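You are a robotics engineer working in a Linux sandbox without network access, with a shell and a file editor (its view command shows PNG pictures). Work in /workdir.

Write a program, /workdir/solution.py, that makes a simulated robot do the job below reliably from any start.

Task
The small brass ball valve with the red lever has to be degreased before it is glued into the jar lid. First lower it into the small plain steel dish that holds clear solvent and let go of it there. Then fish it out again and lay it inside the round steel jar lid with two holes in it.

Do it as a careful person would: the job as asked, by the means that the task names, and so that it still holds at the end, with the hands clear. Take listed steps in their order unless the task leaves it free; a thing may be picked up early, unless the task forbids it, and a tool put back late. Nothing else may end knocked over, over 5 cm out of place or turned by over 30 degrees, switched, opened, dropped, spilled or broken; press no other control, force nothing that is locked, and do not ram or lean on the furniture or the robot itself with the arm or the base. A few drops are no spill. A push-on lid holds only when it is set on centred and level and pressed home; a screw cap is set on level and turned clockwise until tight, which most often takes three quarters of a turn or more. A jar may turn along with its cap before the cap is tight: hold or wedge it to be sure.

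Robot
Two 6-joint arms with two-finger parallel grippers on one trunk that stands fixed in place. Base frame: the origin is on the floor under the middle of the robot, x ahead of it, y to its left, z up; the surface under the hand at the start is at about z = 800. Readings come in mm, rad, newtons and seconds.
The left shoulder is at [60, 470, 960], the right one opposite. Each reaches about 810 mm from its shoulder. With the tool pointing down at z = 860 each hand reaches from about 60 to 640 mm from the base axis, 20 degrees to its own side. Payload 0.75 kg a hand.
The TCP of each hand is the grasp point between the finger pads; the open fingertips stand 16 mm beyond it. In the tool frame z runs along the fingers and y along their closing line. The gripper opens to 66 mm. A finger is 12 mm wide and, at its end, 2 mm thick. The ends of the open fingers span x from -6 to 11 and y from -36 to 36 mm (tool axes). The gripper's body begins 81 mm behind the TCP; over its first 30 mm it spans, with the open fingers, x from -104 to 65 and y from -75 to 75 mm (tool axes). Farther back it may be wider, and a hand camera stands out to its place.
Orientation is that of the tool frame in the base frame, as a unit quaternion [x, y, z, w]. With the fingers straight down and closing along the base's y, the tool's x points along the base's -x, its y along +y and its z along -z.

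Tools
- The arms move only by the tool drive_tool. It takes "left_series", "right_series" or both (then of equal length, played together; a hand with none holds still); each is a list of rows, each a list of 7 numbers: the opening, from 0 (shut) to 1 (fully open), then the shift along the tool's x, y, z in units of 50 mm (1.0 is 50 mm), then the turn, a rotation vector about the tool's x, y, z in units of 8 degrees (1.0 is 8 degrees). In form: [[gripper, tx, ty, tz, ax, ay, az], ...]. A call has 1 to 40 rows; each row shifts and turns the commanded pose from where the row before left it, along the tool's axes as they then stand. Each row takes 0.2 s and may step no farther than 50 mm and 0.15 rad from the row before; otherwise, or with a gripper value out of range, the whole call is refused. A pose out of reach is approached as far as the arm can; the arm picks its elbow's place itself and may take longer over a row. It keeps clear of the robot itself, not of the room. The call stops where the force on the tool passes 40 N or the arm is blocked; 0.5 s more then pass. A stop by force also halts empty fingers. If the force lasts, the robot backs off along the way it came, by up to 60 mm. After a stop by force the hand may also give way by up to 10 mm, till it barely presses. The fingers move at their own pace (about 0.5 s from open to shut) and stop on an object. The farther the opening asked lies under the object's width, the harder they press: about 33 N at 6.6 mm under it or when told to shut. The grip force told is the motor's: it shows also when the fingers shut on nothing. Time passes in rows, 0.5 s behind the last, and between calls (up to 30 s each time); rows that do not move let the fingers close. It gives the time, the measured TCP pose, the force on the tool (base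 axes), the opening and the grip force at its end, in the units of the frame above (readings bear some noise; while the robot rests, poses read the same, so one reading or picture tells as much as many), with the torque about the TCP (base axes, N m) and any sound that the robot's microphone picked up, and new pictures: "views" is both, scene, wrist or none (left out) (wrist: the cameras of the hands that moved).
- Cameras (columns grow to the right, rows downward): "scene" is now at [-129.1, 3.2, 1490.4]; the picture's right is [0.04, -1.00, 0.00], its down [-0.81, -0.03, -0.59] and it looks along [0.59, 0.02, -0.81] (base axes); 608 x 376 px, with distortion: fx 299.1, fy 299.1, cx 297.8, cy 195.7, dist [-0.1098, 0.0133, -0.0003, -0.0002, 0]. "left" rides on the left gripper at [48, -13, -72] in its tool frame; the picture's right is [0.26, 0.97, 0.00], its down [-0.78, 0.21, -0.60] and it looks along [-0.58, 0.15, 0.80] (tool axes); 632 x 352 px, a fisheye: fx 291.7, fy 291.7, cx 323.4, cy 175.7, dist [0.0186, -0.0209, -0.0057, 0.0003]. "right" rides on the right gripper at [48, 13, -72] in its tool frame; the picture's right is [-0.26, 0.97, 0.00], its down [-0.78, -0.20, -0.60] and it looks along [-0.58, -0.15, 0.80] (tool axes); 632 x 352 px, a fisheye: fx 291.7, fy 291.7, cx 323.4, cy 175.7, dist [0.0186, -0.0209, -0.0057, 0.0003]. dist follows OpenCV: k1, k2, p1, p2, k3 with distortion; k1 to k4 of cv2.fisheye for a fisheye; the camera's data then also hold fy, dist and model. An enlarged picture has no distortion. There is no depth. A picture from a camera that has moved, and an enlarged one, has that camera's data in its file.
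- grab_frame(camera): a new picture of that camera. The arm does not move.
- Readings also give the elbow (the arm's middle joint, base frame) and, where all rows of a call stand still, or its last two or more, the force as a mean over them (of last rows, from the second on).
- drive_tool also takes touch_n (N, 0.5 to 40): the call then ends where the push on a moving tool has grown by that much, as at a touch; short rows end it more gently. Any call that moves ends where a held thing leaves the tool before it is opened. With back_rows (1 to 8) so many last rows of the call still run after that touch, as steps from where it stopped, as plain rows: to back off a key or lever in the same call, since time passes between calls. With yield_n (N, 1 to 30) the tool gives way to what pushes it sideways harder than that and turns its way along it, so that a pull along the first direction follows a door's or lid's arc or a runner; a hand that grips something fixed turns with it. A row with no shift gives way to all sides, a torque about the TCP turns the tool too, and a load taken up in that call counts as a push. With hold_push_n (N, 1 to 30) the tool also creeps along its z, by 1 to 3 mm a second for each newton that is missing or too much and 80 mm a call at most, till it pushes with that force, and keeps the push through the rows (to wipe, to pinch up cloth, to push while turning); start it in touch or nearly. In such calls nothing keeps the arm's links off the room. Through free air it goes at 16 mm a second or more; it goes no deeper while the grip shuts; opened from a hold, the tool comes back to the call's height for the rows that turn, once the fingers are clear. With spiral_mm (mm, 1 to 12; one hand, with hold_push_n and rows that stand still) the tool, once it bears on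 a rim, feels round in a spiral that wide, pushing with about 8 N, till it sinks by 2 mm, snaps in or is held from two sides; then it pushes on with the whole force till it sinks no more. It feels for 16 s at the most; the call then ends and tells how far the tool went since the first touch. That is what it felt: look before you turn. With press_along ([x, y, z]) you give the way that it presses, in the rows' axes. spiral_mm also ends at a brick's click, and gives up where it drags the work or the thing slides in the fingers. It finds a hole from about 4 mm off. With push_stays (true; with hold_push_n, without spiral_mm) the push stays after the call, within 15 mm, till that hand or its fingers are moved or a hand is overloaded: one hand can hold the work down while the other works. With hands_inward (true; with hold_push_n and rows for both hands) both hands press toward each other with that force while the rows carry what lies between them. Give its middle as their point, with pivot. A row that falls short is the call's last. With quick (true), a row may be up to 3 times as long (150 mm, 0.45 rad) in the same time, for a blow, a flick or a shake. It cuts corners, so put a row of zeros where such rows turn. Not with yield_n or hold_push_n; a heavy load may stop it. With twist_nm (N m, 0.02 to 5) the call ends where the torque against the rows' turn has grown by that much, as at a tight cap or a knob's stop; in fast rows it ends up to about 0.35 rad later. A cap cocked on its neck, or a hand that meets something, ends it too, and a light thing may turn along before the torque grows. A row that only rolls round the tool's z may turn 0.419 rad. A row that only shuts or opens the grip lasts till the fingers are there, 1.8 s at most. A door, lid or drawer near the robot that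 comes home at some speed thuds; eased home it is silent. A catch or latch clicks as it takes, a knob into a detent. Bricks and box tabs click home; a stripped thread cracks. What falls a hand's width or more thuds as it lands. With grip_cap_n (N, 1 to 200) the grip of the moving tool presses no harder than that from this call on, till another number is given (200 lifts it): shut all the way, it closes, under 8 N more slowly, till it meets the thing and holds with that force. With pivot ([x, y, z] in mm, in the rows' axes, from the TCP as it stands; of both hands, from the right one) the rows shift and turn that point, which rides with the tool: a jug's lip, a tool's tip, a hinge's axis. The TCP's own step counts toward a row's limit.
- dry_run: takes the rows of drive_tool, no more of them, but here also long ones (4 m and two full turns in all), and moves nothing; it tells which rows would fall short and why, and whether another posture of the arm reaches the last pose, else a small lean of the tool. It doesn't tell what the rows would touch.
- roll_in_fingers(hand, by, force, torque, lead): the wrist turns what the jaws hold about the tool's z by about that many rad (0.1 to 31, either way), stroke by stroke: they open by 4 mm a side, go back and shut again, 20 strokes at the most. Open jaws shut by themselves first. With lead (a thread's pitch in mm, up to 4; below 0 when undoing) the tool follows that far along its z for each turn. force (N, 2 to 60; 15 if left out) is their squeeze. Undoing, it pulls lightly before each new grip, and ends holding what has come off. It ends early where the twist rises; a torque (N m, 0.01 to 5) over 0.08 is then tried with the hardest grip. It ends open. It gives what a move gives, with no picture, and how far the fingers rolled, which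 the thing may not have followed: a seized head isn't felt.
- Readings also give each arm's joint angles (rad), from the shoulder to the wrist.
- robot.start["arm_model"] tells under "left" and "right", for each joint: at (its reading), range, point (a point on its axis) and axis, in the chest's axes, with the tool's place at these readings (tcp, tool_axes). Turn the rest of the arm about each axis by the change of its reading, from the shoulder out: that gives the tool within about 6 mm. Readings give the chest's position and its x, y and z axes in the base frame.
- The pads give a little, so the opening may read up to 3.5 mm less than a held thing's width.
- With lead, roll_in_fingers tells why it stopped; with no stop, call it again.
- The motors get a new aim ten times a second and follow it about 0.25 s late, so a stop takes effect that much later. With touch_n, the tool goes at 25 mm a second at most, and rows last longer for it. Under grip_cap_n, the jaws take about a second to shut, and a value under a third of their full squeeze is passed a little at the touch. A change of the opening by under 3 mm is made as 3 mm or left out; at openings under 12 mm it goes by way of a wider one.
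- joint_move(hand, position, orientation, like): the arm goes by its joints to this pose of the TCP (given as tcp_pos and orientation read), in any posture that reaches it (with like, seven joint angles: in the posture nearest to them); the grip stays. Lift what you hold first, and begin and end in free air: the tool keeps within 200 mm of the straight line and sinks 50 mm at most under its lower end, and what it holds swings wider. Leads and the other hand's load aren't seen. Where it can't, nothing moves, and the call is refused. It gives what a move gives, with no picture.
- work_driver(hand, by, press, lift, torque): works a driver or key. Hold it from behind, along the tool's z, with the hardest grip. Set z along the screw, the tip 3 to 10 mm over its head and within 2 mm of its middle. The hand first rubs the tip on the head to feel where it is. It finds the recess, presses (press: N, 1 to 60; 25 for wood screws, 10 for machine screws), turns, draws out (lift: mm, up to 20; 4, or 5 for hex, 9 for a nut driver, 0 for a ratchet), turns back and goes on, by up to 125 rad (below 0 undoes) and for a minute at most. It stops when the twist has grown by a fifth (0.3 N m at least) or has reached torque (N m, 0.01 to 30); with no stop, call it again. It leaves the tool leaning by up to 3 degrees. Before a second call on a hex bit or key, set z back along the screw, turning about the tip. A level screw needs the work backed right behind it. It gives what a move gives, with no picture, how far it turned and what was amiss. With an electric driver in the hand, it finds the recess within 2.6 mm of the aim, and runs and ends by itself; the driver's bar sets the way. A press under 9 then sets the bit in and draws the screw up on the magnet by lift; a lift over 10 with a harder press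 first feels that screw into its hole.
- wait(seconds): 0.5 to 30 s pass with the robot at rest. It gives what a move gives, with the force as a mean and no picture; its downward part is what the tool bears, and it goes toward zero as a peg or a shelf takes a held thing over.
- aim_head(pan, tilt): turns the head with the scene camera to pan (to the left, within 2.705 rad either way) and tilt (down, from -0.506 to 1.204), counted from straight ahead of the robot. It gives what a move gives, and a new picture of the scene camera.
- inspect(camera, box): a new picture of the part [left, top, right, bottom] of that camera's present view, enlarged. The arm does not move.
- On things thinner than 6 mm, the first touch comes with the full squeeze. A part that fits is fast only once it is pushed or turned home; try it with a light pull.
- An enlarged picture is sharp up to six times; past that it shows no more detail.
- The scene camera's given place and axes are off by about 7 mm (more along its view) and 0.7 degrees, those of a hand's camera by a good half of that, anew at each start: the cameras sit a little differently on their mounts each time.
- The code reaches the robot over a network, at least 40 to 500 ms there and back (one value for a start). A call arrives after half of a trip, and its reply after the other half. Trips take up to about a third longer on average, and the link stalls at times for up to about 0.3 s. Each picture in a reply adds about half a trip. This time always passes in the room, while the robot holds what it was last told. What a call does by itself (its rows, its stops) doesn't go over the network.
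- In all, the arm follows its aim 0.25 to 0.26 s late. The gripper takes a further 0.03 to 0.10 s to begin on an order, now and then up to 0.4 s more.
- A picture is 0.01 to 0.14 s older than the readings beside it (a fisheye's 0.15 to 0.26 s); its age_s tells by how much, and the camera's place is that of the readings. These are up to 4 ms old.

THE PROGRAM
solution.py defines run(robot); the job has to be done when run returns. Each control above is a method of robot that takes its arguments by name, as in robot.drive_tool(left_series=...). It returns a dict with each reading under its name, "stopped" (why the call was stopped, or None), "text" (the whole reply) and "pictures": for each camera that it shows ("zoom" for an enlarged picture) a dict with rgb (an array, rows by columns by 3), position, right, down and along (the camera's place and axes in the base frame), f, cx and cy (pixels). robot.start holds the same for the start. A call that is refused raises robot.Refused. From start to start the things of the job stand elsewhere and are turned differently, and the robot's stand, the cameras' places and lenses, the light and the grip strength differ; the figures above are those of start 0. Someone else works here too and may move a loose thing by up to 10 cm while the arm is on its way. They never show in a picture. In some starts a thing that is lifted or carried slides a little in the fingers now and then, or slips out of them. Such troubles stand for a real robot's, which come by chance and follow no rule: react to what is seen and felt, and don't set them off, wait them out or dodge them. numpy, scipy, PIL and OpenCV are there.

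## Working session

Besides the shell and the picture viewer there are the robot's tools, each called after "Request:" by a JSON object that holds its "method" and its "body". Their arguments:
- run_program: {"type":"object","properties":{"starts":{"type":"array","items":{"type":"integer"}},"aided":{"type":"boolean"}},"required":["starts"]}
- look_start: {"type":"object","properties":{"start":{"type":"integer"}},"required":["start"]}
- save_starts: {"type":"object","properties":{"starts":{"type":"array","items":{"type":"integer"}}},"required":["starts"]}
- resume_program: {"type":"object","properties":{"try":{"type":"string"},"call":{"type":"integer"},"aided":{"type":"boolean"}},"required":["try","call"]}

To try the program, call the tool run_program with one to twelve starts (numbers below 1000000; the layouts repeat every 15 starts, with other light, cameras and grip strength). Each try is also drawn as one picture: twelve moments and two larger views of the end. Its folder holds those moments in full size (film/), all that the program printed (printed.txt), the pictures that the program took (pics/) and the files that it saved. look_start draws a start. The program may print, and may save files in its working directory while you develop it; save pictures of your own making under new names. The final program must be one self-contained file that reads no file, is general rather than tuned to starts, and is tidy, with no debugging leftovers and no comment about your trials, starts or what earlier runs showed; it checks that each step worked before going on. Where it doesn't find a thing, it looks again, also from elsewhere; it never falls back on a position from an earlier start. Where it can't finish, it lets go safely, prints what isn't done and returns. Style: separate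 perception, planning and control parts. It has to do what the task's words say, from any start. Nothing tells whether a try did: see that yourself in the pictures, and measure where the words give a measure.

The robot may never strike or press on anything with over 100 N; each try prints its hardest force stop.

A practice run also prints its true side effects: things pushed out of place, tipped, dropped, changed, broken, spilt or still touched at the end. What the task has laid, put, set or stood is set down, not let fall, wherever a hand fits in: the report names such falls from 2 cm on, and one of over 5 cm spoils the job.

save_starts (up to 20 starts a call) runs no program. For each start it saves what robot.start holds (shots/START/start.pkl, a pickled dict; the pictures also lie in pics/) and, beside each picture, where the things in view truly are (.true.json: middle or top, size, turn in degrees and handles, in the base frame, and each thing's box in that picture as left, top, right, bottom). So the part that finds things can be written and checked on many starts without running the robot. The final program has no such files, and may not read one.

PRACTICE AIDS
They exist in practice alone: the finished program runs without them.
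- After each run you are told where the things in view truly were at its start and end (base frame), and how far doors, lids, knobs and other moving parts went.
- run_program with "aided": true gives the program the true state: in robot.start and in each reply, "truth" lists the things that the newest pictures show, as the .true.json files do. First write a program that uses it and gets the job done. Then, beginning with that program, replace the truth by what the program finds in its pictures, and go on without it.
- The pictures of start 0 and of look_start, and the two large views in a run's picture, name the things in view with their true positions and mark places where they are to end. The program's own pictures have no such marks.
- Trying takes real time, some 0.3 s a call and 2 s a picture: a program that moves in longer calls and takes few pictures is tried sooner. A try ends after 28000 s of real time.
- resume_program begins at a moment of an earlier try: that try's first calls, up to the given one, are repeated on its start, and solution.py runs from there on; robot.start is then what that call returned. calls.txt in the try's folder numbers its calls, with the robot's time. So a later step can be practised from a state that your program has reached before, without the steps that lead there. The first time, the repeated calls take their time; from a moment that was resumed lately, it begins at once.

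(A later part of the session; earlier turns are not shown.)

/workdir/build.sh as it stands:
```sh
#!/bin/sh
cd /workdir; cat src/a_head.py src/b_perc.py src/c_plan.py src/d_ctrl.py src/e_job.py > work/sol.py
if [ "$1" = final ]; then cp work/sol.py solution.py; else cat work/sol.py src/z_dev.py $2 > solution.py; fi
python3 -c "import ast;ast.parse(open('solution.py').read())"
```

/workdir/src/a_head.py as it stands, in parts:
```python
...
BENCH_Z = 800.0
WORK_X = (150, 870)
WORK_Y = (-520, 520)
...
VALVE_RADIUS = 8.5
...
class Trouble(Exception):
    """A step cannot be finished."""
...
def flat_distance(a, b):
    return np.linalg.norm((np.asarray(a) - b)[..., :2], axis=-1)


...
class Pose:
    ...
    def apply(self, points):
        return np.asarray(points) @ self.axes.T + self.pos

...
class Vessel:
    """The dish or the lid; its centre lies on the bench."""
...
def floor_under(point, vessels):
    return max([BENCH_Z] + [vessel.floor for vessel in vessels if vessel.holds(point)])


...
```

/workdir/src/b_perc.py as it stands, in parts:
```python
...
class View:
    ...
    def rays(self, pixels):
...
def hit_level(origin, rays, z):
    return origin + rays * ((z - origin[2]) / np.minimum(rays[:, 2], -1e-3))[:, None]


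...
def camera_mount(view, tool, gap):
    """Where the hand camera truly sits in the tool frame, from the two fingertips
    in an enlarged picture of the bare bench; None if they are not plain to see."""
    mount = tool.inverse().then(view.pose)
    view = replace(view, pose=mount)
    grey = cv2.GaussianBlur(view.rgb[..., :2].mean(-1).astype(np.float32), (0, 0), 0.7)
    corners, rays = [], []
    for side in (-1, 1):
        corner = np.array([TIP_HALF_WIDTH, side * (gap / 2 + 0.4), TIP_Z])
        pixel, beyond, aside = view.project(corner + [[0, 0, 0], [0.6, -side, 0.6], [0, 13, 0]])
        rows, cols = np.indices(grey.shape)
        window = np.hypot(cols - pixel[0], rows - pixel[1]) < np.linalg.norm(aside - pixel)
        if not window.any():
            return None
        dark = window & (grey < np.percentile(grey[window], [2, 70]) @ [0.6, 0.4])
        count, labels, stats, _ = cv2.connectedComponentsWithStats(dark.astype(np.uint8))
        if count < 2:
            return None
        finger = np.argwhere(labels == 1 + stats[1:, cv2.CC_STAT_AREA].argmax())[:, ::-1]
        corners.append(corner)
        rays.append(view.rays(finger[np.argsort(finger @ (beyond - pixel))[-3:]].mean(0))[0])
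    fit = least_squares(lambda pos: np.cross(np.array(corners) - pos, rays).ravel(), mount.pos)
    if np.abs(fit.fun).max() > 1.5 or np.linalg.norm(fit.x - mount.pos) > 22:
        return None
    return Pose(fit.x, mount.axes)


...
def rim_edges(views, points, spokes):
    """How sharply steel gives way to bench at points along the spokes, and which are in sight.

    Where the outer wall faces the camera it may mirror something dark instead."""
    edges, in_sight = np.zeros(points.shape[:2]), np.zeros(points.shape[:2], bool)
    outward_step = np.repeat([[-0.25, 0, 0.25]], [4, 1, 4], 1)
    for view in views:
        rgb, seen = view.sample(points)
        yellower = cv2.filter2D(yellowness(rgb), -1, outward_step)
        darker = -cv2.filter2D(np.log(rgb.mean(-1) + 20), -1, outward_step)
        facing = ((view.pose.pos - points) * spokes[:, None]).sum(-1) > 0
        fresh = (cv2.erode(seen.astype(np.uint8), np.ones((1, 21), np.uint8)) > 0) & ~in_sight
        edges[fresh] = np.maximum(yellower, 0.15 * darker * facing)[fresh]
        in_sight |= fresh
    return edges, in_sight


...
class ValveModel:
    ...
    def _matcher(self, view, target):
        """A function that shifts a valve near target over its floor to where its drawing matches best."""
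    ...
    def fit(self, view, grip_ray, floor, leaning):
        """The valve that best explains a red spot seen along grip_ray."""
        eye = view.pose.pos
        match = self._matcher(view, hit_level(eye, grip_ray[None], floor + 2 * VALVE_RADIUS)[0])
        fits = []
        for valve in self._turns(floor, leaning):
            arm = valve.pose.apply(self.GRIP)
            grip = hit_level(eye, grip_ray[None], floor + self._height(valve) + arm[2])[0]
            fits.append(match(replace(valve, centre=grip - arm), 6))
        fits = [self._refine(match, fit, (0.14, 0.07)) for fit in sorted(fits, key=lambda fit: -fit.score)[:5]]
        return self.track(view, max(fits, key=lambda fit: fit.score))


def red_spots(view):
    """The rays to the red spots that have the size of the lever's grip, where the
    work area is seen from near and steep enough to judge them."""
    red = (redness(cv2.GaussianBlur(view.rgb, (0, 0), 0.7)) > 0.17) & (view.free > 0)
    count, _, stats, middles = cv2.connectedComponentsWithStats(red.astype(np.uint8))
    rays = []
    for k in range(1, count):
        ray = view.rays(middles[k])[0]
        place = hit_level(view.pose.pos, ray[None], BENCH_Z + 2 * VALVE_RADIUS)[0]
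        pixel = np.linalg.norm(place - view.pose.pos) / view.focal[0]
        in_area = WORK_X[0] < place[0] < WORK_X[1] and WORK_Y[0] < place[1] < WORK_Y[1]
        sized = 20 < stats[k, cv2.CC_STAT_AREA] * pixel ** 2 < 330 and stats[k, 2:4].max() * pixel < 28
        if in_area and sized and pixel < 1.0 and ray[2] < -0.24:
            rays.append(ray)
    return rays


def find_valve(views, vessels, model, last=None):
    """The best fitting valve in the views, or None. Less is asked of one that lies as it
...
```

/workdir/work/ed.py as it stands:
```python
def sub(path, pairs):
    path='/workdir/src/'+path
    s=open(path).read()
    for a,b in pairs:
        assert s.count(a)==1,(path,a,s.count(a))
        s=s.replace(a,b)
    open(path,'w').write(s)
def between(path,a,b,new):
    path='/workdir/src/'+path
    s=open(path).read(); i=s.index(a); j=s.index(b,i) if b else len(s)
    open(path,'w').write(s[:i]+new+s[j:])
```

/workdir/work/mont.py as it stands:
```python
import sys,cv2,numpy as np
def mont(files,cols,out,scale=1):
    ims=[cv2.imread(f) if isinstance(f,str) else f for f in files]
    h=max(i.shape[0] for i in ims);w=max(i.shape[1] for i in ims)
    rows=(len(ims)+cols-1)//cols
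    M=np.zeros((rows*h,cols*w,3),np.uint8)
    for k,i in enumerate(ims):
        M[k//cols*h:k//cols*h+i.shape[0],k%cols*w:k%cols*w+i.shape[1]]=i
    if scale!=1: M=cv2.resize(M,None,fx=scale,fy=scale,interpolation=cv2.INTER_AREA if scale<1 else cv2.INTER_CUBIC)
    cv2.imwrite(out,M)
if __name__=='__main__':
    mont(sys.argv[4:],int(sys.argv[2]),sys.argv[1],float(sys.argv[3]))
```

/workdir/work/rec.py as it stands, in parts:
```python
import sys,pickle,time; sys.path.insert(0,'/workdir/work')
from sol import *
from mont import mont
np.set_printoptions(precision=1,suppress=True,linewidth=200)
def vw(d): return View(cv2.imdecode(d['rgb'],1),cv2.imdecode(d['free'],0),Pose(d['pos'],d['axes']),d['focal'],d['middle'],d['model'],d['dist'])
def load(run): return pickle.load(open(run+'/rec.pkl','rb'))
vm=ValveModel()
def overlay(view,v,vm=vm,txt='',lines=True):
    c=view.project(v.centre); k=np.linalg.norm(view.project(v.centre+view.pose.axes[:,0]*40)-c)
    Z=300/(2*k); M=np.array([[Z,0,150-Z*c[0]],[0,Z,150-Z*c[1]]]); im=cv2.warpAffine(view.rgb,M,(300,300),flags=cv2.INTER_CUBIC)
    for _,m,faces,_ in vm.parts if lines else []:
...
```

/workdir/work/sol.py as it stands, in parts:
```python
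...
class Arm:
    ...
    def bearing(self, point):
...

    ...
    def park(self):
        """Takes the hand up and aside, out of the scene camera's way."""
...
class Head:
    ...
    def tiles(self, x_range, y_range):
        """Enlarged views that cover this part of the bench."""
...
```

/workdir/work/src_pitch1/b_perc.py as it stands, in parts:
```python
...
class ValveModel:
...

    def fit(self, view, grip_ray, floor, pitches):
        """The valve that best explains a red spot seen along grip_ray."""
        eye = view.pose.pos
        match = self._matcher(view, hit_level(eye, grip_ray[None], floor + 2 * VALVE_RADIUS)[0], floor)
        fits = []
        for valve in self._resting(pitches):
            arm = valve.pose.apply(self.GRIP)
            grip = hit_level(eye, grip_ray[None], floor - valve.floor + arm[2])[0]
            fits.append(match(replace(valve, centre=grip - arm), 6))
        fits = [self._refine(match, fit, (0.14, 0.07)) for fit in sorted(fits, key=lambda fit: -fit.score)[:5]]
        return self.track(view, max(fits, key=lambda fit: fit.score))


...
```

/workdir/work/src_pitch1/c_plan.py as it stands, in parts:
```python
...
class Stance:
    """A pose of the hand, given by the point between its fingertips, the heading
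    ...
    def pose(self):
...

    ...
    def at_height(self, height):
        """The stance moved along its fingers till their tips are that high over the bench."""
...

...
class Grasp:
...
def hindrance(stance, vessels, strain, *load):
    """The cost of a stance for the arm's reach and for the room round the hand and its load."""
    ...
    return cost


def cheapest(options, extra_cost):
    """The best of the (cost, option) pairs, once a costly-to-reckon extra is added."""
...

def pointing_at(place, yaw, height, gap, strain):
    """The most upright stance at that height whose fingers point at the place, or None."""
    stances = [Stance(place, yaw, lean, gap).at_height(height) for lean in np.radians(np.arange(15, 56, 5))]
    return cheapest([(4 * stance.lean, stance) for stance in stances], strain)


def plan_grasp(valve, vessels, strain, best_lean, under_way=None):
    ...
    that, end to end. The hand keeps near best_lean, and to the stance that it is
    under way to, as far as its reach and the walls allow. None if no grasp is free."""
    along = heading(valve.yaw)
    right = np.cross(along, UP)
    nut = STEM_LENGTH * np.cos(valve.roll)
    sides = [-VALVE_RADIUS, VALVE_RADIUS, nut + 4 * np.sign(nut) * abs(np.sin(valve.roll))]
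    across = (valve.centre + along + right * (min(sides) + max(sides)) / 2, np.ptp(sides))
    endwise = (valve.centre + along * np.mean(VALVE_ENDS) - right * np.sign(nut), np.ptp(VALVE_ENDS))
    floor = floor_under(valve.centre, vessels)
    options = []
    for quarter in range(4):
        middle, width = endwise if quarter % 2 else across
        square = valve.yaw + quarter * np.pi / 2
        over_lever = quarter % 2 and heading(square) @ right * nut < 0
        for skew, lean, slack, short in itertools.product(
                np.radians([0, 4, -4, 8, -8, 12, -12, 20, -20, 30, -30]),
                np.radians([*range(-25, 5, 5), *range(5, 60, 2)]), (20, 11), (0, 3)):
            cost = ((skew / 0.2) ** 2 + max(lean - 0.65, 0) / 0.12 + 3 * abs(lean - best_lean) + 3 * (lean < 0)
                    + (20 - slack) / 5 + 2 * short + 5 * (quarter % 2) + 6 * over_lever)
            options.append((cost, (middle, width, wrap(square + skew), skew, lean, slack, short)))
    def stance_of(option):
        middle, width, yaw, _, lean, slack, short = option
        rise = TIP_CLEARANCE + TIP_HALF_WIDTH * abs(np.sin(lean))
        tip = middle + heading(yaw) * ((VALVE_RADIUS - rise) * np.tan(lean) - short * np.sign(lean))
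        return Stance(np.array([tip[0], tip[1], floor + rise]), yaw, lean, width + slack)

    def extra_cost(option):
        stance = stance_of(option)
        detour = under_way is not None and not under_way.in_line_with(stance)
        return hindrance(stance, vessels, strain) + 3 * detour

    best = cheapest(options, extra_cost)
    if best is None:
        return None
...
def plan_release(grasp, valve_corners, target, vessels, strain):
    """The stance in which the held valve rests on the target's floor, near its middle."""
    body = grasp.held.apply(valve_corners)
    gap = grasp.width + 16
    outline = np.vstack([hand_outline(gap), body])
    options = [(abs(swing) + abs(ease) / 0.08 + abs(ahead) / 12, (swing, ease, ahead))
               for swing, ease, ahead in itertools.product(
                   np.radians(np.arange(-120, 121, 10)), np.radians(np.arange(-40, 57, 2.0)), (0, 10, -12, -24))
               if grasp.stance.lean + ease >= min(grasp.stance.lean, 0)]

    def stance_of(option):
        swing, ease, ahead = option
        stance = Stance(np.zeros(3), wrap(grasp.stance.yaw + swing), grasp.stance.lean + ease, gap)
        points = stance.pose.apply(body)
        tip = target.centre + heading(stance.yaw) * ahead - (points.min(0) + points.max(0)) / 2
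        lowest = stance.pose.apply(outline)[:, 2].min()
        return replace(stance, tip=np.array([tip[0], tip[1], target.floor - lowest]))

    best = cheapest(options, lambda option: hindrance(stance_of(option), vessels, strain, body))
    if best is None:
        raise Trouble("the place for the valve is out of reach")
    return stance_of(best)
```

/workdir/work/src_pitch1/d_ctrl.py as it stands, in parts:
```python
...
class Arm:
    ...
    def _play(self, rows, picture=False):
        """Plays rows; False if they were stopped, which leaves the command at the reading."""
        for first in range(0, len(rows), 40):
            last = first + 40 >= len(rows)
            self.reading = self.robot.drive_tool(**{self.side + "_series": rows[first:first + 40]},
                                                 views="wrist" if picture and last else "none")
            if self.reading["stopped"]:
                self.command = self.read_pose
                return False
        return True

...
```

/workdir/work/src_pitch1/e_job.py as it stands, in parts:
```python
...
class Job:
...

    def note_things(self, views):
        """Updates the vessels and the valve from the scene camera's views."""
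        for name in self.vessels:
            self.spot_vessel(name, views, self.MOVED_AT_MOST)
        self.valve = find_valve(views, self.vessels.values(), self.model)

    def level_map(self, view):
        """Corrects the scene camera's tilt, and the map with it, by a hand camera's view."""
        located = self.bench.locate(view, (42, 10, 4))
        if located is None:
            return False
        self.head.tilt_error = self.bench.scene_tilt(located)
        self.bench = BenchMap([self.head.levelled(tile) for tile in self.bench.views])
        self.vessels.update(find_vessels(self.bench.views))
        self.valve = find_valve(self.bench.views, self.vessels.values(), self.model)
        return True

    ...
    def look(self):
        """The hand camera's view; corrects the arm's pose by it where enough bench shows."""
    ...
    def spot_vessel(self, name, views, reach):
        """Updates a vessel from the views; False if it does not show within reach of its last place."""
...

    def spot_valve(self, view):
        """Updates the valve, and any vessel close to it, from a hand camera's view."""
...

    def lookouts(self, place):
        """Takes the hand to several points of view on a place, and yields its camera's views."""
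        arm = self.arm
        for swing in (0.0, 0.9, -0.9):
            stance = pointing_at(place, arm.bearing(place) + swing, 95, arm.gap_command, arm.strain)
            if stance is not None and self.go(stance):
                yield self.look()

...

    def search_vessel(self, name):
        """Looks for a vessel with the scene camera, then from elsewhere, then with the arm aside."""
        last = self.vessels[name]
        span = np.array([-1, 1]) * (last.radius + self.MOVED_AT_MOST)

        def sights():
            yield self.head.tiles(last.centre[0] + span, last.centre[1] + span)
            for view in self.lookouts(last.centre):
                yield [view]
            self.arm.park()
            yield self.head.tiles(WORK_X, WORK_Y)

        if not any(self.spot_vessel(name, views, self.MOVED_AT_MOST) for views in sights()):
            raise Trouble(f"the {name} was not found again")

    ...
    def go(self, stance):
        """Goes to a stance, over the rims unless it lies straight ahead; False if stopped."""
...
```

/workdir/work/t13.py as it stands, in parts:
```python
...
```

View /workdir/work/m.png

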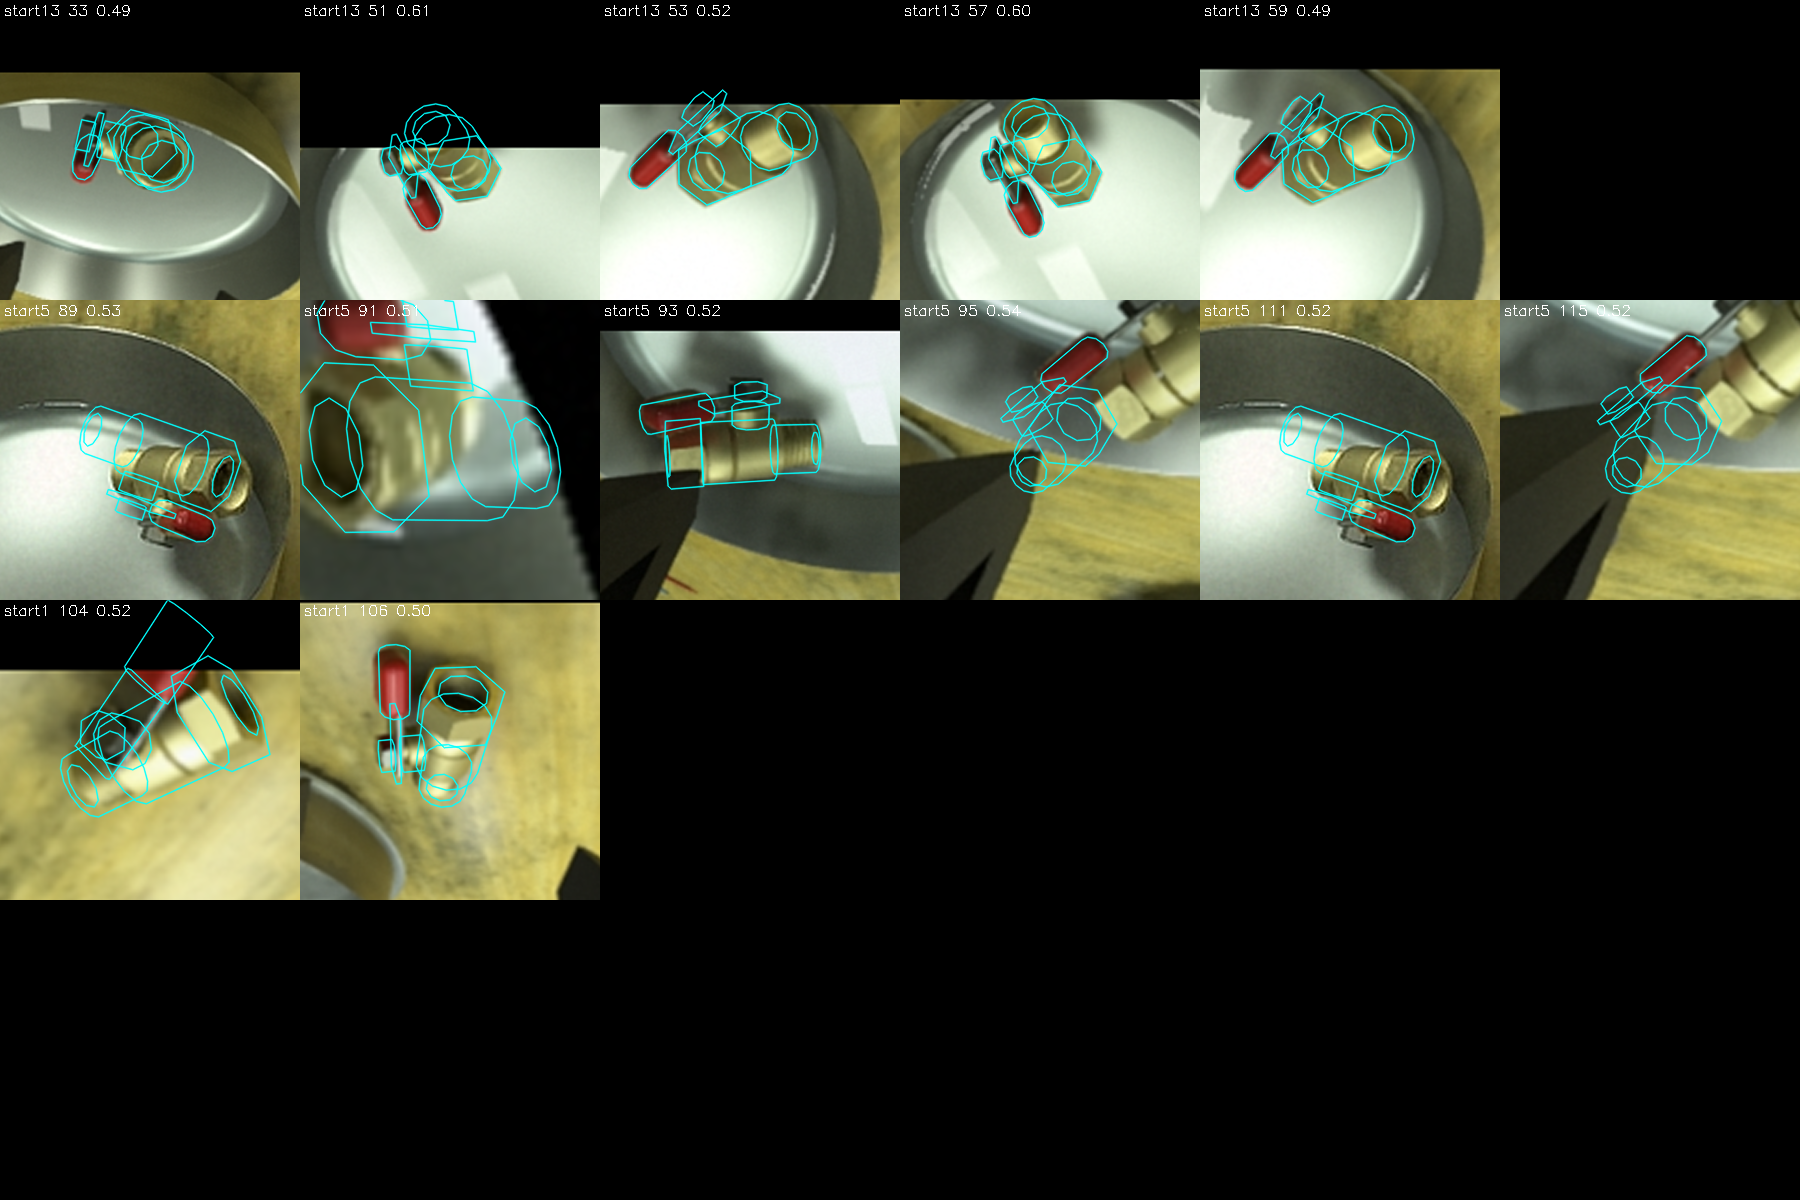

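```bash
cd /workdir && cp work/src_pitch1/*.py src/ && cat > work/e2.py <<'EOF'
import sys; sys.path.insert(0,'/workdir/work')
from ed import *
sub('d_ctrl.py',[('''        """Plays rows; False if they were stopped, which leaves the command at the reading."""''',
'''        """Plays rows; False if they were stopped or fell short, which leaves the command at the reading."""'''),
('''            if self.reading["stopped"]:''','''            if self.reading["stopped"] or "out of reach" in self.reading["text"]:''')])
sub('c_plan.py',[
('''    floor = floor_under(valve.centre, vessels)
    options = []
    for quarter in range(4):
''','''    options = []
    for quarter in (0, 2) if valve.pitch else range(4):
'''),
('floor + rise]), yaw','valve.centre[2] - VALVE_RADIUS + rise]), yaw'),
('''    best = cheapest(options, lambda option: hindrance(stance_of(option), vessels, strain, body))
''','''    def extra_cost(option):
        stance = stance_of(option)
        topple = stance.pose.apply(grasp.held.pos)[2] - target.floor - VALVE_RADIUS
        return hindrance(stance, vessels, strain, body) + max(topple - 4, 0)

    best = cheapest(options, extra_cost)
'''),
('''def pointing_at(place, yaw, height, gap, strain):
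    """The most upright stance at that height whose fingers point at the place, or None."""
    stances = [Stance(place, yaw, lean, gap).at_height(height) for lean in np.radians(np.arange(15, 56, 5))]
''','''def pointing_at(place, yaw, height, gap, strain):
    """The most upright stance at that height whose fingers point at the place, or None."""
    stances = [Stance(place, yaw, lean, gap).at_height(height) for lean in np.radians(np.arange(15, 56, 5))]
'''),
])
EOF
python3 work/e2.py; grep -n "out of reach" runs/018_start1/dev.txt | cut -c1-260; grep -n -B1 -A1 "== " runs/018_start1/dev.txt | cut -c1-150 | tail -60
```

```text
193:  #144 t=277 l 24 tip [ 304.3 -118.4  874.2] yaw -64 lean 54 gap 43.2 lag [110.7  46.7  20.6] F [  2. -15. -10.] grip 0.0  left hand out of reach, approached as far as the arm can: row 12 (row 12: the arm can't take that pose from this posture; short by 13
213:  #154 t=305 l 24 tip [-213.9  135.7 1051.1] yaw 47 lean 2 gap 43.2 lag [514.8 384.3  33.9] F [ 13.  13. -10.] grip 0.0  left hand out of reach, approached as far as the arm can: row 20 (row 20: joint 6 at its end (1 is at the shoulder); short by 11.0 mm a
219:  #169 t=318 l 34 tip [-182.4   80.6 1031.1] yaw 38 lean 4 gap 43.2 lag [ 321.   -89.7 -136.5] F [11. 16. -8.] grip 0.0  left hand out of reach, approached as far as the arm can: row 8 (row 8: the arm would meet the robot's body; short by 12.0 mm and 0.035
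224:  #171 t=321 l 13 tip [-182.1   79.9 1031.3] yaw 38 lean 4 gap 43.2 lag [ 299.6 -103.7 -136.7] F [10. 16. -9.] grip 0.2  left hand out of reach, approached as far as the arm can: row 3 (row 3: the arm would meet the robot's body; short by 2.0 mm and 0.07 r
229:  #173 t=324 l 24 tip [-179.9   82.5 1016.3] yaw 21 lean 7 gap 43.2 lag [ 344.1  -99.7 -121.6] F [-13. -18.   6.] grip 0.1  left hand out of reach, approached as far as the arm can: row 7 (row 7: the arm would meet the robot's body; short by 3.0 mm and 0.0
234:  #175 t=327 l 19 tip [-180.    82.8 1016.5] yaw 21 lean 7 gap 43.2 lag [ 530.6   38.6 -121.8] F [-11. -16.   5.] grip 0.0  left hand out of reach, approached as far as the arm can: row 2 (row 2: the arm would meet the robot's body; short by 5.0 mm and 0.0
239:  #177 t=330 l 13 tip [-175.1   80.7 1029.3] yaw 36 lean 4 gap 43.2 lag [ 514.3   17.8 -134.7] F [10. 16. -8.] grip 0.0  left hand out of reach, approached as far as the arm can: row 5 (row 5: the arm would meet the robot's body; short by 2.0 mm and 0.07 r
249:  #181 t=340 l 16 tip [-139.3   46.  1030.6] yaw -57 lean 22 gap 43.2 lag [ 436.1 -166.1 -135.8] F [ 8. 12. -7.] grip 0.1  left hand out of reach, approached as far as the arm can: row 6 (row 6: the arm would meet the robot's body; short by 8.0 mm and 0.01
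254:  #183 t=343 l 14 tip [-138.4   44.2 1031.5] yaw -57 lean 22 gap 43.2 lag [ 352.3 -181.6 -139.9] F [ 7. 11. -6.] grip 0.1  left hand out of reach, approached as far as the arm can: row 2 (row 2: the arm would meet the robot's body; short by 4.0 mm and 0.03
286:  #197 t=383 l 20 tip [ 385.3  373.6 1112.1] yaw -45 lean -21 gap 43.2 lag [-90.7 149.1 -26. ] F [-16.   4. -11.] grip 0.0  left hand out of reach, approached as far as the arm can: row 15 (row 15: joint 5 at its end (1 is at the shoulder); short by 20.0 m
1:== survey
2-  #1 t=3 l 13 tip [ 296.8  520.8 1081.6] yaw 0 lean -0 gap 66.0 lag [ 3.1 -1.   3.4] F [-8. -2. -7.] grip 0.0 
--
12-    correct [-8.4 -5.  -3.4] [-0.6  0.5  2.2] tip [442.7 173.8 897.8] yaw -16 lean 5 gap 66.0
13:== pick
14-    plan_grasp [618.2  61.3 805.7] yaw -8 lean 41 gap 46.9 w 26.9
--
31-  #29 t=56 l 5 tip [599.8  63.7 854.3] yaw -8 lean 44 gap 25.5 lag [ 0.9 -2.5 26.9] F [ 20. -18.  -5.] grip 33.1 
32:== set_down dish
33-    plan_release [366.2 100.5 811.2] yaw -8 lean 37 gap 43.0
--
40-    find_valve 1 None
41:== search_valve
42-  #34 t=67 l 3 tip [339.4 105.3 856.8] yaw -7 lean 37 gap 46.0 lag [ 0.4 -1.9  6.8] F [-1.  1. -3.] grip 0.0 
--
48-    find_valve 12 [577.2  60.  808.5] yaw -5 roll 6 score 0.62
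49:== pick
50-    plan_grasp [580.   54.7 805.2] yaw -5 lean 35 gap 47.0 w 27.0
--
68-  #60 t=110 l 5 tip [564.   52.8 858. ] yaw -7 lean 36 gap 25.1 lag [ 0.6 -0.4 25.1] F [ 20. -19.  -5.] grip 33.0 
69:== set_down dish
70-    plan_release [366.3 100.1 808.4] yaw -7 lean 35 gap 42.9
--
87-    find_valve 1 [364.5 105.3 811.5] yaw -7 roll 3 score 0.67
88:== pick
89-    plan_grasp [367.1 100.  808.1] yaw -7 lean 33 gap 46.9 w 26.9
--
108-  #79 t=154 l 6 tip [347.2  98.9 855.6] yaw -8 lean 34 gap 25.1 lag [-0.8 -0.1  9.9] F [  7. -12.  -7.] grip 32.8 
109:== set_down lid
110-    plan_release [ 310.4 -159.4  806.8] yaw -48 lean 33 gap 42.9
--
117-    find_valve 1 None
118:== search_valve
119-  #85 t=168 l 4 tip [ 291.8 -134.6  853.5] yaw -49 lean 32 gap 46.5 lag [ 0.7 -1.9 14.7] F [ 2. -7. -2.] grip 0.0 
--
135-    find_valve 1 [252.7 -47.7 808.5] yaw 154 roll -156 score 0.52
136:== pick
137-    plan_grasp [251.7 -52.6 805.2] yaw -26 lean 35 gap 46.8 w 26.8
--
154-  #114 t=221 l 7 tip [227.2 -47.3 855. ] yaw -20 lean 36 gap 25.1 lag [-1.9 -0.8 16.8] F [  3. -17.  -7.] grip 33.1 
155:== set_down lid
156-    plan_release [ 314.4 -166.8  809.2] yaw -51 lean 35 gap 43.0
--
175-    find_valve 1 None
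176:== search_valve
177-  #125 t=241 l 4 tip [ 313.6 -164.3  867. ] yaw -51 lean 39 gap 43.2 lag [-1.  -1.5 25.7] F [  8. -27.  -4.] grip 0.0 
--
209-    find_valve 1 [ 323.8 -164.5  810. ] yaw 125 roll -156 score 0.50
210:== search_valve
211-  #152 t=300 l 3 tip [129.8 -20.5 884.3] yaw -48 lean 15 gap 43.2 lag [250.3 148.2  23.6] F [ 0. -0. -8.] grip 0.1 
--
282-    find_valve 1 [ 320.9 -167.   810. ] yaw 129 roll -162 score 0.48
283:== withdraw
284-  #195 t=378 l 4 tip [243.   -9.2 865.9] yaw -75 lean 10 gap 43.2 lag [324.6  94.4  43.7] F [ 0. -2. -7.] grip 0.1 
```

View /workdir/start0/pics/000_scene.png

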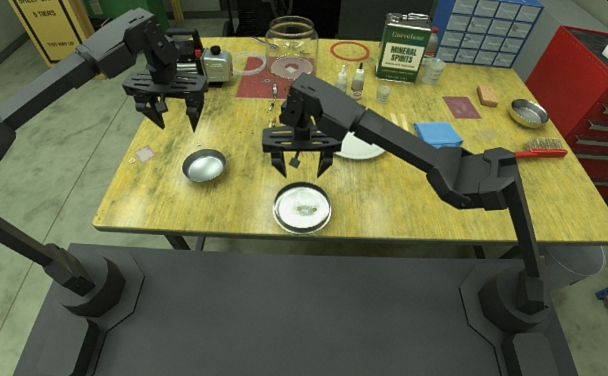

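```bash
cd /workdir && ./build.sh && cat > work/t15.py <<'EOF'
import sys,glob; sys.path.insert(0,'work')
from rec import *
for run in sorted(glob.glob('runs/013_*'))+['runs/018_start13','runs/018_start1']:
    rs=[r for r in load(run) if r['kind']=='valve' and len(r['views'])>3]
    for r in rs[:1]+rs[-1:]:
        views=[vw(d) for d in r['views']]
        print(run[5:],r['n'],[tuple(np.rint(hit_level(v.pose.pos,ray[None],817)[0][:2]).astype(int).tolist()) for v in views for ray in red_spots(v)])
EOF
python3 work/t15.py
```

```text
013_start21 15 [(652, 105), (830, 44)]
013_start21 76 [(816, 41), (287, -119), (287, -119)]
013_start26 15 [(703, 92)]
013_start26 76 [(354, -62), (349, -61)]
013_start27 15 [(858, 14), (694, 95), (858, 14)]
013_start27 76 [(857, 14), (857, 13), (389, -99)]
013_start28 15 [(661, 44), (844, -56)]
013_start28 75 [(826, -49), (321, -27), (321, -27)]
013_start29 15 [(839, 59), (654, 159)]
013_start29 76 [(818, 55), (294, -114), (295, -114)]
013_start30 15 [(710, 108), (548, 11), (548, 11)]
013_start30 74 [(534, 8), (341, -7), (341, -7), (534, 8), (341, -7), (341, -7)]
013_start31 15 [(815, -37), (639, 54), (509, -31), (506, -32)]
013_start31 75 [(809, -40), (505, -33), (502, -34), (309, -178), (309, -178)]
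013_start32 15 [(756, 316), (625, 162)]
013_start32 79 [(768, 316), (331, -53), (331, -53)]
013_start33 15 [(845, -4), (657, 97), (845, -4)]
013_start33 74 [(824, 3), (824, 3), (306, -84), (306, -84)]
013_start34 15 [(849, -3), (666, 98), (849, -4)]
013_start34 74 [(834, -1), (835, -1), (344, -152), (345, -152)]
013_start35 15 [(691, 101)]
013_start35 77 [(359, -65), (356, -65)]
013_start36 15 [(647, 116)]
013_start36 74 [(817, 47), (291, -108), (290, -108)]
018_start13 15 [(803, -37), (630, 55), (498, -30), (499, -30)]
018_start13 49 [(813, -37), (504, -30), (505, -30), (358, 193), (358, 193)]
018_start1 15 [(790, -37), (621, 52), (495, -31), (495, -31)]
018_start1 168 [(804, -38), (504, -32), (504, -31), (294, -155), (290, -153)]
```

```bash
cd /workdir && cat > work/e3.py <<'EOF'
import sys; sys.path.insert(0,'/workdir/work')
from ed import *
sub('b_perc.py',[
('''    def fit(self, view, grip_ray, floor, pitches):
        """The valve that best explains a red spot seen along grip_ray."""
        eye = view.pose.pos
        match = self._matcher(view, hit_level(eye, grip_ray[None], floor + 2 * VALVE_RADIUS)[0], floor)
''','''    def fit(self, view, spot, floor, pitches):
        """The valve that best explains a red spot."""
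        eye = view.pose.pos
        match = self._matcher(view, spot, floor)
'''),
('grip = hit_level(eye, grip_ray[None], floor','grip = hit_level(eye, spot[None] - eye, floor'),
('''    """The rays to the red spots that have''','''    """The places of the red spots that have'''),
('''    rays = []
    for k in range(1, count):''','''    spots = []
    for k in range(1, count):'''),
('''            rays.append(ray)
    return rays
''','''            spots.append(place)
    return spots
'''),
('''        for view in views:
            for ray in red_spots(view):
                place = hit_level(view.pose.pos, ray[None], BENCH_Z + 2 * VALVE_RADIUS)[0]
                fits.append(model.fit(view, ray, floor_under(place, vessels), pitches))
''','''        fits += [model.fit(view, spot, floor_under(spot, vessels), pitches)
                 for view in views for spot in red_spots(view)]
'''),
])
between('e_job.py','    def note_things','    def level_map','')
between('e_job.py','    def lookouts','    def search_vessel','''    def lookouts(self, places):
        """Takes the hand to several points of view on each place, and yields its camera's views."""
        arm = self.arm
        for place, swing in itertools.product(spread(places, 30), (0.0, 0.8, -0.8)):
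            stance = pointing_at(place, arm.bearing(place) + swing, 95, arm.gap_command, arm.strain)
            if stance is not None and stance.lean < 0.72 and self.go(stance):
                yield self.look()

    def search_valve(self):
        """Looks for the valve with the scene camera and the arm aside; then with the hand's
        camera at whatever is red, and at what the vessels' walls hide."""
        arm = self.arm
        last = arm.stance.at_height(0).tip
        arm.park()
        views = self.head.tiles(WORK_X, WORK_Y)
        for name in self.vessels:
            self.spot_vessel(name, views, self.MOVED_AT_MOST)
        self.valve = find_valve(views, self.vessels.values(), self.model, self.valve)
        if self.valve is not None:
            return
        places = sorted((spot for view in views for spot in red_spots(view)), key=lambda p: flat_distance(p, last))
        places.append(last)
        for vessel in self.vessels.values():
            places += [vessel.centre, vessel.centre + [vessel.radius + 25, 0, 0]]
        if not any(self.spot_valve(view) for view in self.lookouts(places)):
            raise Trouble("the valve was not found")

''')
sub('e_job.py',[('self.lookouts(last.centre)','self.lookouts([last.centre])')])
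sub('c_plan.py',[('''def pointing_at(''','''def spread(places, apart):
    """The places in their order, without those that lie close to an earlier one."""
    kept = []
    for place in places:
        if all(flat_distance(place, other) > apart for other in kept):
            kept.append(place)
    return kept


def pointing_at(''')])
EOF
python3 work/e3.py && ./build.sh dev work/x_drop.py && grep -n "note_things" src/* ; sed -i 's/vm\.fit(/vm.fit(/' work/t13.py; python3 - <<'EOF'
import sys; sys.path.insert(0,'/workdir/work')
from rec import *
for run,lo,hi in (('018_start13',49,52),('013_start26',15,22)):
  for r in load('/workdir/runs/'+run):
    if r['kind']!='valve' or not lo<=r['n']<=hi: continue
    views=[vw(d) for d in r['views']]; t=time.time(); v=find_valve(views,[Vessel(*x) for x in r['vessels']],vm)
    print(run,r['n'],len(views),v and (v.centre,np.degrees([v.yaw,v.roll,v.pitch]),round(v.score,2)),r['res'] and (r['res'][0],round(r['res'][-1],2)),'%.1fs'%(time.time()-t),flush=True)
EOF
```

```text
018_start13 49 12 None None 35.8s
018_start13 51 1 (array([342.6, 210.9, 825.7]), array([-15.,   0.,  53.]), 0.6) None 6.9s
013_start26 15 12 (array([685.9, 107.7, 808.5]), array([-1.7,  6. ,  0. ]), 0.65) (array([685.7, 107.5, 808.5]), 0.65) 1.4s
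013_start26 16 12 (array([671.5, 102.3, 808.5]), array([0., 6., 0.]), 0.64) (array([671.5, 102.3, 808.5]), 0.64) 1.4s
013_start26 21 1 (array([671.5, 102.5, 808.5]), array([0., 6., 0.]), 0.6) (array([671.5, 102.6, 808.5]), 0.6) 1.3s
013_start26 22 1 (array([671.5, 102.6, 808.5]), array([0., 6., 0.]), 0.58) (array([671.5, 102.6, 808.5]), 0.58) 1.4s
```

Request:
{"method": "run_program", "body": {"starts": [13,5,1,0,2,3,4,7,9,10,12,14]}}

```text
start 13: the program ran to its end; ended at 187 s after 104 calls; force stops 0; side effects: valve was dropped, not set down; something was spilt; brass ball valve was let fall 7 cm into its place; picture: runs/019_start13/film.png
truly, at the start (base frame, mm): 
truly, at the end (base frame, mm): 
The valve has slipped out of the fingers; picking it up again.
The valve has slipped out of the fingers; picking it up again.
Done: the valve has been in the solvent and lies in the lid.

start 5: the program ran to its end; ended at 267 s after 133 calls; force stops 0; side effects: none; picture: runs/019_start5/film.png
truly, at the start (base frame, mm): 
truly, at the end (base frame, mm): 
truly, parts that move: red valve lever turns from 90 (shut) to 0 (open) degrees: 23.4 at the start, 23.4 to 23.6 on the way, 23.6 at the end
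The valve has slipped out of the fingers; picking it up again.
The valve has slipped out of the fingers; picking it up again.
Done: the valve has been in the solvent and lies in the lid.

start 1: the program ran to its end; ended at 248 s after 135 calls; force stops 0; side effects: none; picture: runs/019_start1/film.png
truly, at the start (base frame, mm): 
truly, at the end (base frame, mm): 
truly, parts that move: red valve lever turns from 90 (shut) to 0 (open) degrees: 24 at the start, 23.9 to 24.1 on the way, 24.1 at the end
The valve has slipped out of the fingers; picking it up again.
The valve has slipped out of the fingers; picking it up again.
Done: the valve has been in the solvent and lies in the lid.

start 0: the program ran to its end; ended at 232 s after 120 calls; force stops 0; side effects: valve was dropped, not set down; brass ball valve was let fall 6 cm into its place; picture: runs/019_start0/film.png
truly, at the start (base frame, mm): 
truly, at the end (base frame, mm): brass ball valve middle [328.0, 2.0, 811.0], turned 78.0 degrees; steel solvent dish middle [462.0, 304.0, 816.0], turned -178.0 degrees; steel jar lid middle [332.0, 4.0, 815.0], turned -90.0 degrees; brass lock nut middle [496.0, 560.0, 803.0], turned -50.0 degrees; sandpaper scrap middle [529.0, 528.0, 801.0], its own corners [[487.0, 525.0, 800.0], [521.0, 487.0, 805.0], [570.0, 531.0, 802.0], [535.0, 570.0, 802.0]], 100% lying open
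truly, parts that move: red valve lever turns from 90 (shut) to 0 (open) degrees: 24 at the start, 23.9 to 24.1 on the way, 24 at the end
The valve has slipped out of the fingers; picking it up again.
The valve has slipped out of the fingers; picking it up again.
Done: the valve has been in the solvent and lies in the lid.

start 2: the program ran to its end; ended at 246 s after 137 calls; force stops 0; side effects: none; picture: runs/019_start2/film.png
truly, at the start (base frame, mm): 
truly, at the end (base frame, mm): 
truly, parts that move: red valve lever turns from 90 (shut) to 0 (open) degrees: 24 at the start, 24 to 24 on the way, 24 at the end
The valve has slipped out of the fingers; picking it up again.
The valve has slipped out of the fingers; picking it up again.
Done: the valve has been in the solvent and lies in the lid.

start 3: the program ran to its end; ended at 246 s after 144 calls; force stops 0; side effects: none; picture: runs/019_start3/film.png
truly, at the start (base frame, mm): 
truly, at the end (base frame, mm): 
truly, parts that move: red valve lever turns from 90 (shut) to 0 (open) degrees: 24 at the start, 24 to 24 on the way, 24 at the end
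The valve has slipped out of the fingers; picking it up again.
The valve has slipped out of the fingers; picking it up again.
Done: the valve has been in the solvent and lies in the lid.

start 4: the program ran to its end; ended at 229 s after 133 calls; force stops 0; side effects: none; picture: runs/019_start4/film.png
truly, at the start (base frame, mm): 
truly, at the end (base frame, mm): brass ball valve middle [333.0, -128.0, 811.0], turned 30.0 degrees; steel solvent dish middle [400.0, 224.0, 816.0], turned 90.0 degrees; steel jar lid middle [343.0, -130.0, 815.0], turned 14.0 degrees; brass lock nut middle [446.0, 560.0, 803.0], turned -50.0 degrees; sandpaper scrap middle [479.0, 528.0, 801.0], its own corners [[437.0, 525.0, 800.0], [471.0, 487.0, 805.0], [520.0, 531.0, 802.0], [485.0, 570.0, 802.0]], 100% lying open; blue shop towel middle [605.0, -461.0, 811.0], its own corners [[544.0, -402.0, 803.0], [540.0, -413.0, 808.0], [524.0, -423.0, 810.0], [544.0, -402.0, 818.0]], 29% lying open
truly, parts that move: red valve lever turns from 90 (shut) to 0 (open) degrees: 23.9 at the start, 23.9 to 24 on the way, 24 at the end
The valve has slipped out of the fingers; picking it up again.
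The valve has slipped out of the fingers; picking it up again.
Done: the valve has been in the solvent and lies in the lid.

start 7: the program ran to its end; ended at 226 s after 134 calls; force stops 0; side effects: none; picture: runs/019_start7/film.png
truly, at the start (base frame, mm): 
truly, at the end (base frame, mm): brass ball valve middle [329.0, -181.0, 810.0], turned -150.0 degrees; steel solvent dish middle [330.0, 142.0, 816.0], turned -85.0 degrees; steel jar lid middle [333.0, -189.0, 815.0], turned -3.0 degrees; brass lock nut middle [446.0, 510.0, 803.0], turned -50.0 degrees; sandpaper scrap middle [479.0, 478.0, 801.0], its own corners [[437.0, 475.0, 800.0], [471.0, 437.0, 805.0], [520.0, 481.0, 802.0], [485.0, 520.0, 802.0]], 100% lying open; blue shop towel middle [605.0, -511.0, 811.0], its own corners [[544.0, -452.0, 803.0], [540.0, -463.0, 808.0], [524.0, -473.0, 810.0], [544.0, -452.0, 818.0]], 29% lying open; red valve lever middle [324.0, -198.0, 815.0], turned to 23.9 degrees (shut 90.0, open 0.0)
truly, parts that move: red valve lever turns from 90 (shut) to 0 (open) degrees: 24 at the start, 23.9 to 24 on the way, 23.9 at the end
The valve has slipped out of the fingers; picking it up again.
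The valve has slipped out of the fingers; picking it up again.
Done: the valve has been in the solvent and lies in the lid.

start 9: the program ran to its end; ended at 201 s after 116 calls; force stops 0; side effects: none; picture: runs/019_start9/film.png
truly, at the start (base frame, mm): 
truly, at the end (base frame, mm): 
truly, parts that move: red valve lever turns from 90 (shut) to 0 (open) degrees: 24 at the start, 24 to 24 on the way, 24 at the end
The valve has slipped out of the fingers; picking it up again.
The valve has slipped out of the fingers; picking it up again.
Done: the valve has been in the solvent and lies in the lid.

start 10: the program ran to its end; ended at 214 s after 116 calls; force stops 0; side effects: valve was dropped, not set down; brass ball valve was let fall 6 cm into its place; picture: runs/019_start10/film.png
truly, at the start (base frame, mm): 
truly, at the end (base frame, mm): brass ball valve middle [299.0, 52.0, 811.0], turned 95.0 degrees; steel solvent dish middle [421.0, 256.0, 816.0], turned 82.0 degrees; steel jar lid middle [301.0, 56.0, 815.0], turned 5.0 degrees; brass lock nut middle [446.0, 610.0, 803.0], turned -50.0 degrees; sandpaper scrap middle [479.0, 578.0, 801.0], its own corners [[437.0, 575.0, 800.0], [471.0, 537.0, 805.0], [520.0, 581.0, 802.0], [485.0, 620.0, 802.0]], 100% lying open; blue shop towel middle [605.0, -411.0, 811.0], its own corners [[544.0, -352.0, 803.0], [540.0, -363.0, 808.0], [524.0, -373.0, 810.0], [544.0, -352.0, 818.0]], 29% lying open; hand brush middle [547.0, -743.0, 818.0], turned -86.0 degrees
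The valve has slipped out of the fingers; picking it up again.
The valve has slipped out of the fingers; picking it up again.
Done: the valve has been in the solvent and lies in the lid.

start 12: the program ran to its end; ended at 291 s after 136 calls; force stops 0; side effects: none; picture: runs/019_start12/film.png
truly, at the start (base frame, mm): 
truly, at the end (base frame, mm): 
truly, parts that move: red valve lever turns from 90 (shut) to 0 (open) degrees: 23.8 at the start, 23.6 to 23.8 on the way, 23.6 at the end
The valve has slipped out of the fingers; picking it up again.
The valve has slipped out of the fingers; picking it up again.
Done: the valve has been in the solvent and lies in the lid.

start 14: the program ran to its end; ended at 226 s after 135 calls; force stops 0; side effects: none; picture: runs/019_start14/film.png
truly, at the start (base frame, mm): 
truly, at the end (base frame, mm): brass ball valve middle [294.0, -90.0, 810.0], turned -127.0 degrees; steel solvent dish middle [399.0, 340.0, 816.0], turned 122.0 degrees; steel jar lid middle [298.0, -98.0, 815.0], turned -136.0 degrees; brass lock nut middle [446.0, 610.0, 803.0], turned -50.0 degrees; sandpaper scrap middle [479.0, 578.0, 801.0], its own corners [[437.0, 575.0, 800.0], [471.0, 537.0, 805.0], [520.0, 581.0, 802.0], [485.0, 620.0, 802.0]], 100% lying open; blue shop towel middle [605.0, -411.0, 811.0], its own corners [[544.0, -352.0, 803.0], [540.0, -363.0, 808.0], [524.0, -373.0, 810.0], [544.0, -352.0, 818.0]], 29% lying open; hand brush middle [547.0, -743.0, 818.0], turned -86.0 degrees
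truly, parts that move: red valve lever turns from 90 (shut) to 0 (open) degrees: 24 at the start, 24 to 24 on the way, 24 at the end
The valve has slipped out of the fingers; picking it up again.
The valve has slipped out of the fingers; picking it up again.
Done: the valve has been in the solvent and lies in the lid.
```

```bash
cd /workdir && python3 work/summ.py runs/019_* | cut -c1-260; grep -c "out of reach" runs/019_*/dev.txt | grep -v ":0"; ./build.sh
```

```text
019_start0 | survey pick >dish Svalve pick >dish pick >lid pick >lid Svalve withdraw | mountNone 0 of 2 minscore 0.49 Vnone 1 Rnone 0 locfail 1 Fmax 28 stops 0 moved [0.0, 0.0] ('-8', '47') (('-8', '39'), ('-13', '15'))
019_start1 | survey pick >dish Svalve pick >dish pick >lid Svalve pick >lid Svalve withdraw | mountNone 0 of 2 minscore 0.54 Vnone 2 Rnone 0 locfail 2 Fmax 29 stops 0 moved [0.0, 0.0] ('-8', '41') (('-8', '37'), ('-47', '35'))
019_start10 | survey pick >dish Svalve pick >dish pick >lid pick >lid Svalve withdraw | mountNone 0 of 2 minscore 0.58 Vnone 1 Rnone 0 locfail 0 Fmax 31 stops 0 moved [0.1, 0.4] ('0', '25') (('-2', '25'), ('3', '15'))
019_start12 | survey pick >dish Svalve pick >dish pick >lid Svalve pick >lid Svalve withdraw | mountNone 0 of 2 minscore 0.56 Vnone 2 Rnone 0 locfail 1 Fmax 34 stops 0 moved [0.2, 0.2] ('-6', '47') (('-8', '37'), ('-32', '21'))
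019_start13 | survey pick >dish pick >dish pick >lid pick >lid Svalve withdraw | mountNone 0 of 2 minscore 0.54 Vnone 0 Rnone 0 locfail 0 Fmax 30 stops 0 moved None ('-10', '45') (('-8', '37'), ('-65', '0'))
019_start14 | survey pick >dish Svalve pick >dish pick >lid Svalve pick >lid Svalve withdraw | mountNone 0 of 2 minscore 0.57 Vnone 2 Rnone 0 locfail 2 Fmax 31 stops 0 moved [0.1, 0.1] ('0', '25') (('-2', '25'), ('-38', '15'))
019_start2 | survey pick >dish Svalve pick >dish pick >lid Svalve pick >lid Svalve withdraw | mountNone 0 of 2 minscore 0.57 Vnone 2 Rnone 0 locfail 0 Fmax 35 stops 0 moved [0.1, 0.1] ('0', '25') (('-2', '25'), ('-13', '15'))
019_start3 | survey pick >dish Svalve pick >dish pick >lid Svalve pick >lid Svalve withdraw | mountNone 1 of 3 minscore 0.6 Vnone 2 Rnone 0 locfail 1 Fmax 32 stops 0 moved [8.2, 0.0] ('0', '33') (('-2', '33'), ('-41', '5'))
019_start4 | survey pick >dish Svalve pick >dish pick >lid Svalve pick >lid Svalve withdraw | mountNone 0 of 2 minscore 0.57 Vnone 2 Rnone 0 locfail 1 Fmax 32 stops 0 moved [0.0, 0.1] ('0', '33') (('-2', '33'), ('-62', '25'))
019_start5 | survey pick >dish pick >dish Svessel dish pick >lid Svalve pick >lid Svalve withdraw | mountNone 0 of 2 minscore 0.45 Vnone 1 Rnone 1 locfail 4 Fmax 35 stops 0 moved [0.1, 0.0] ('-8', '45') (('-8', '37'), ('-10', '15'))
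019_start7 | survey pick >dish Svalve pick >dish pick >lid Svalve pick >lid Svalve withdraw | mountNone 0 of 2 minscore 0.54 Vnone 2 Rnone 0 locfail 2 Fmax 32 stops 0 moved [0.0, 0.1] ('-8', '43') (('-8', '37'), ('-62', '37'))
019_start9 | survey pick >dish Svalve pick >dish pick >lid pick >lid Svalve withdraw | mountNone 0 of 2 minscore 0.52 Vnone 1 Rnone 0 locfail 0 Fmax 32 stops 0 moved [0.3, 0.0] ('0', '33') (('0', '33'), ('-41', '15'))
```

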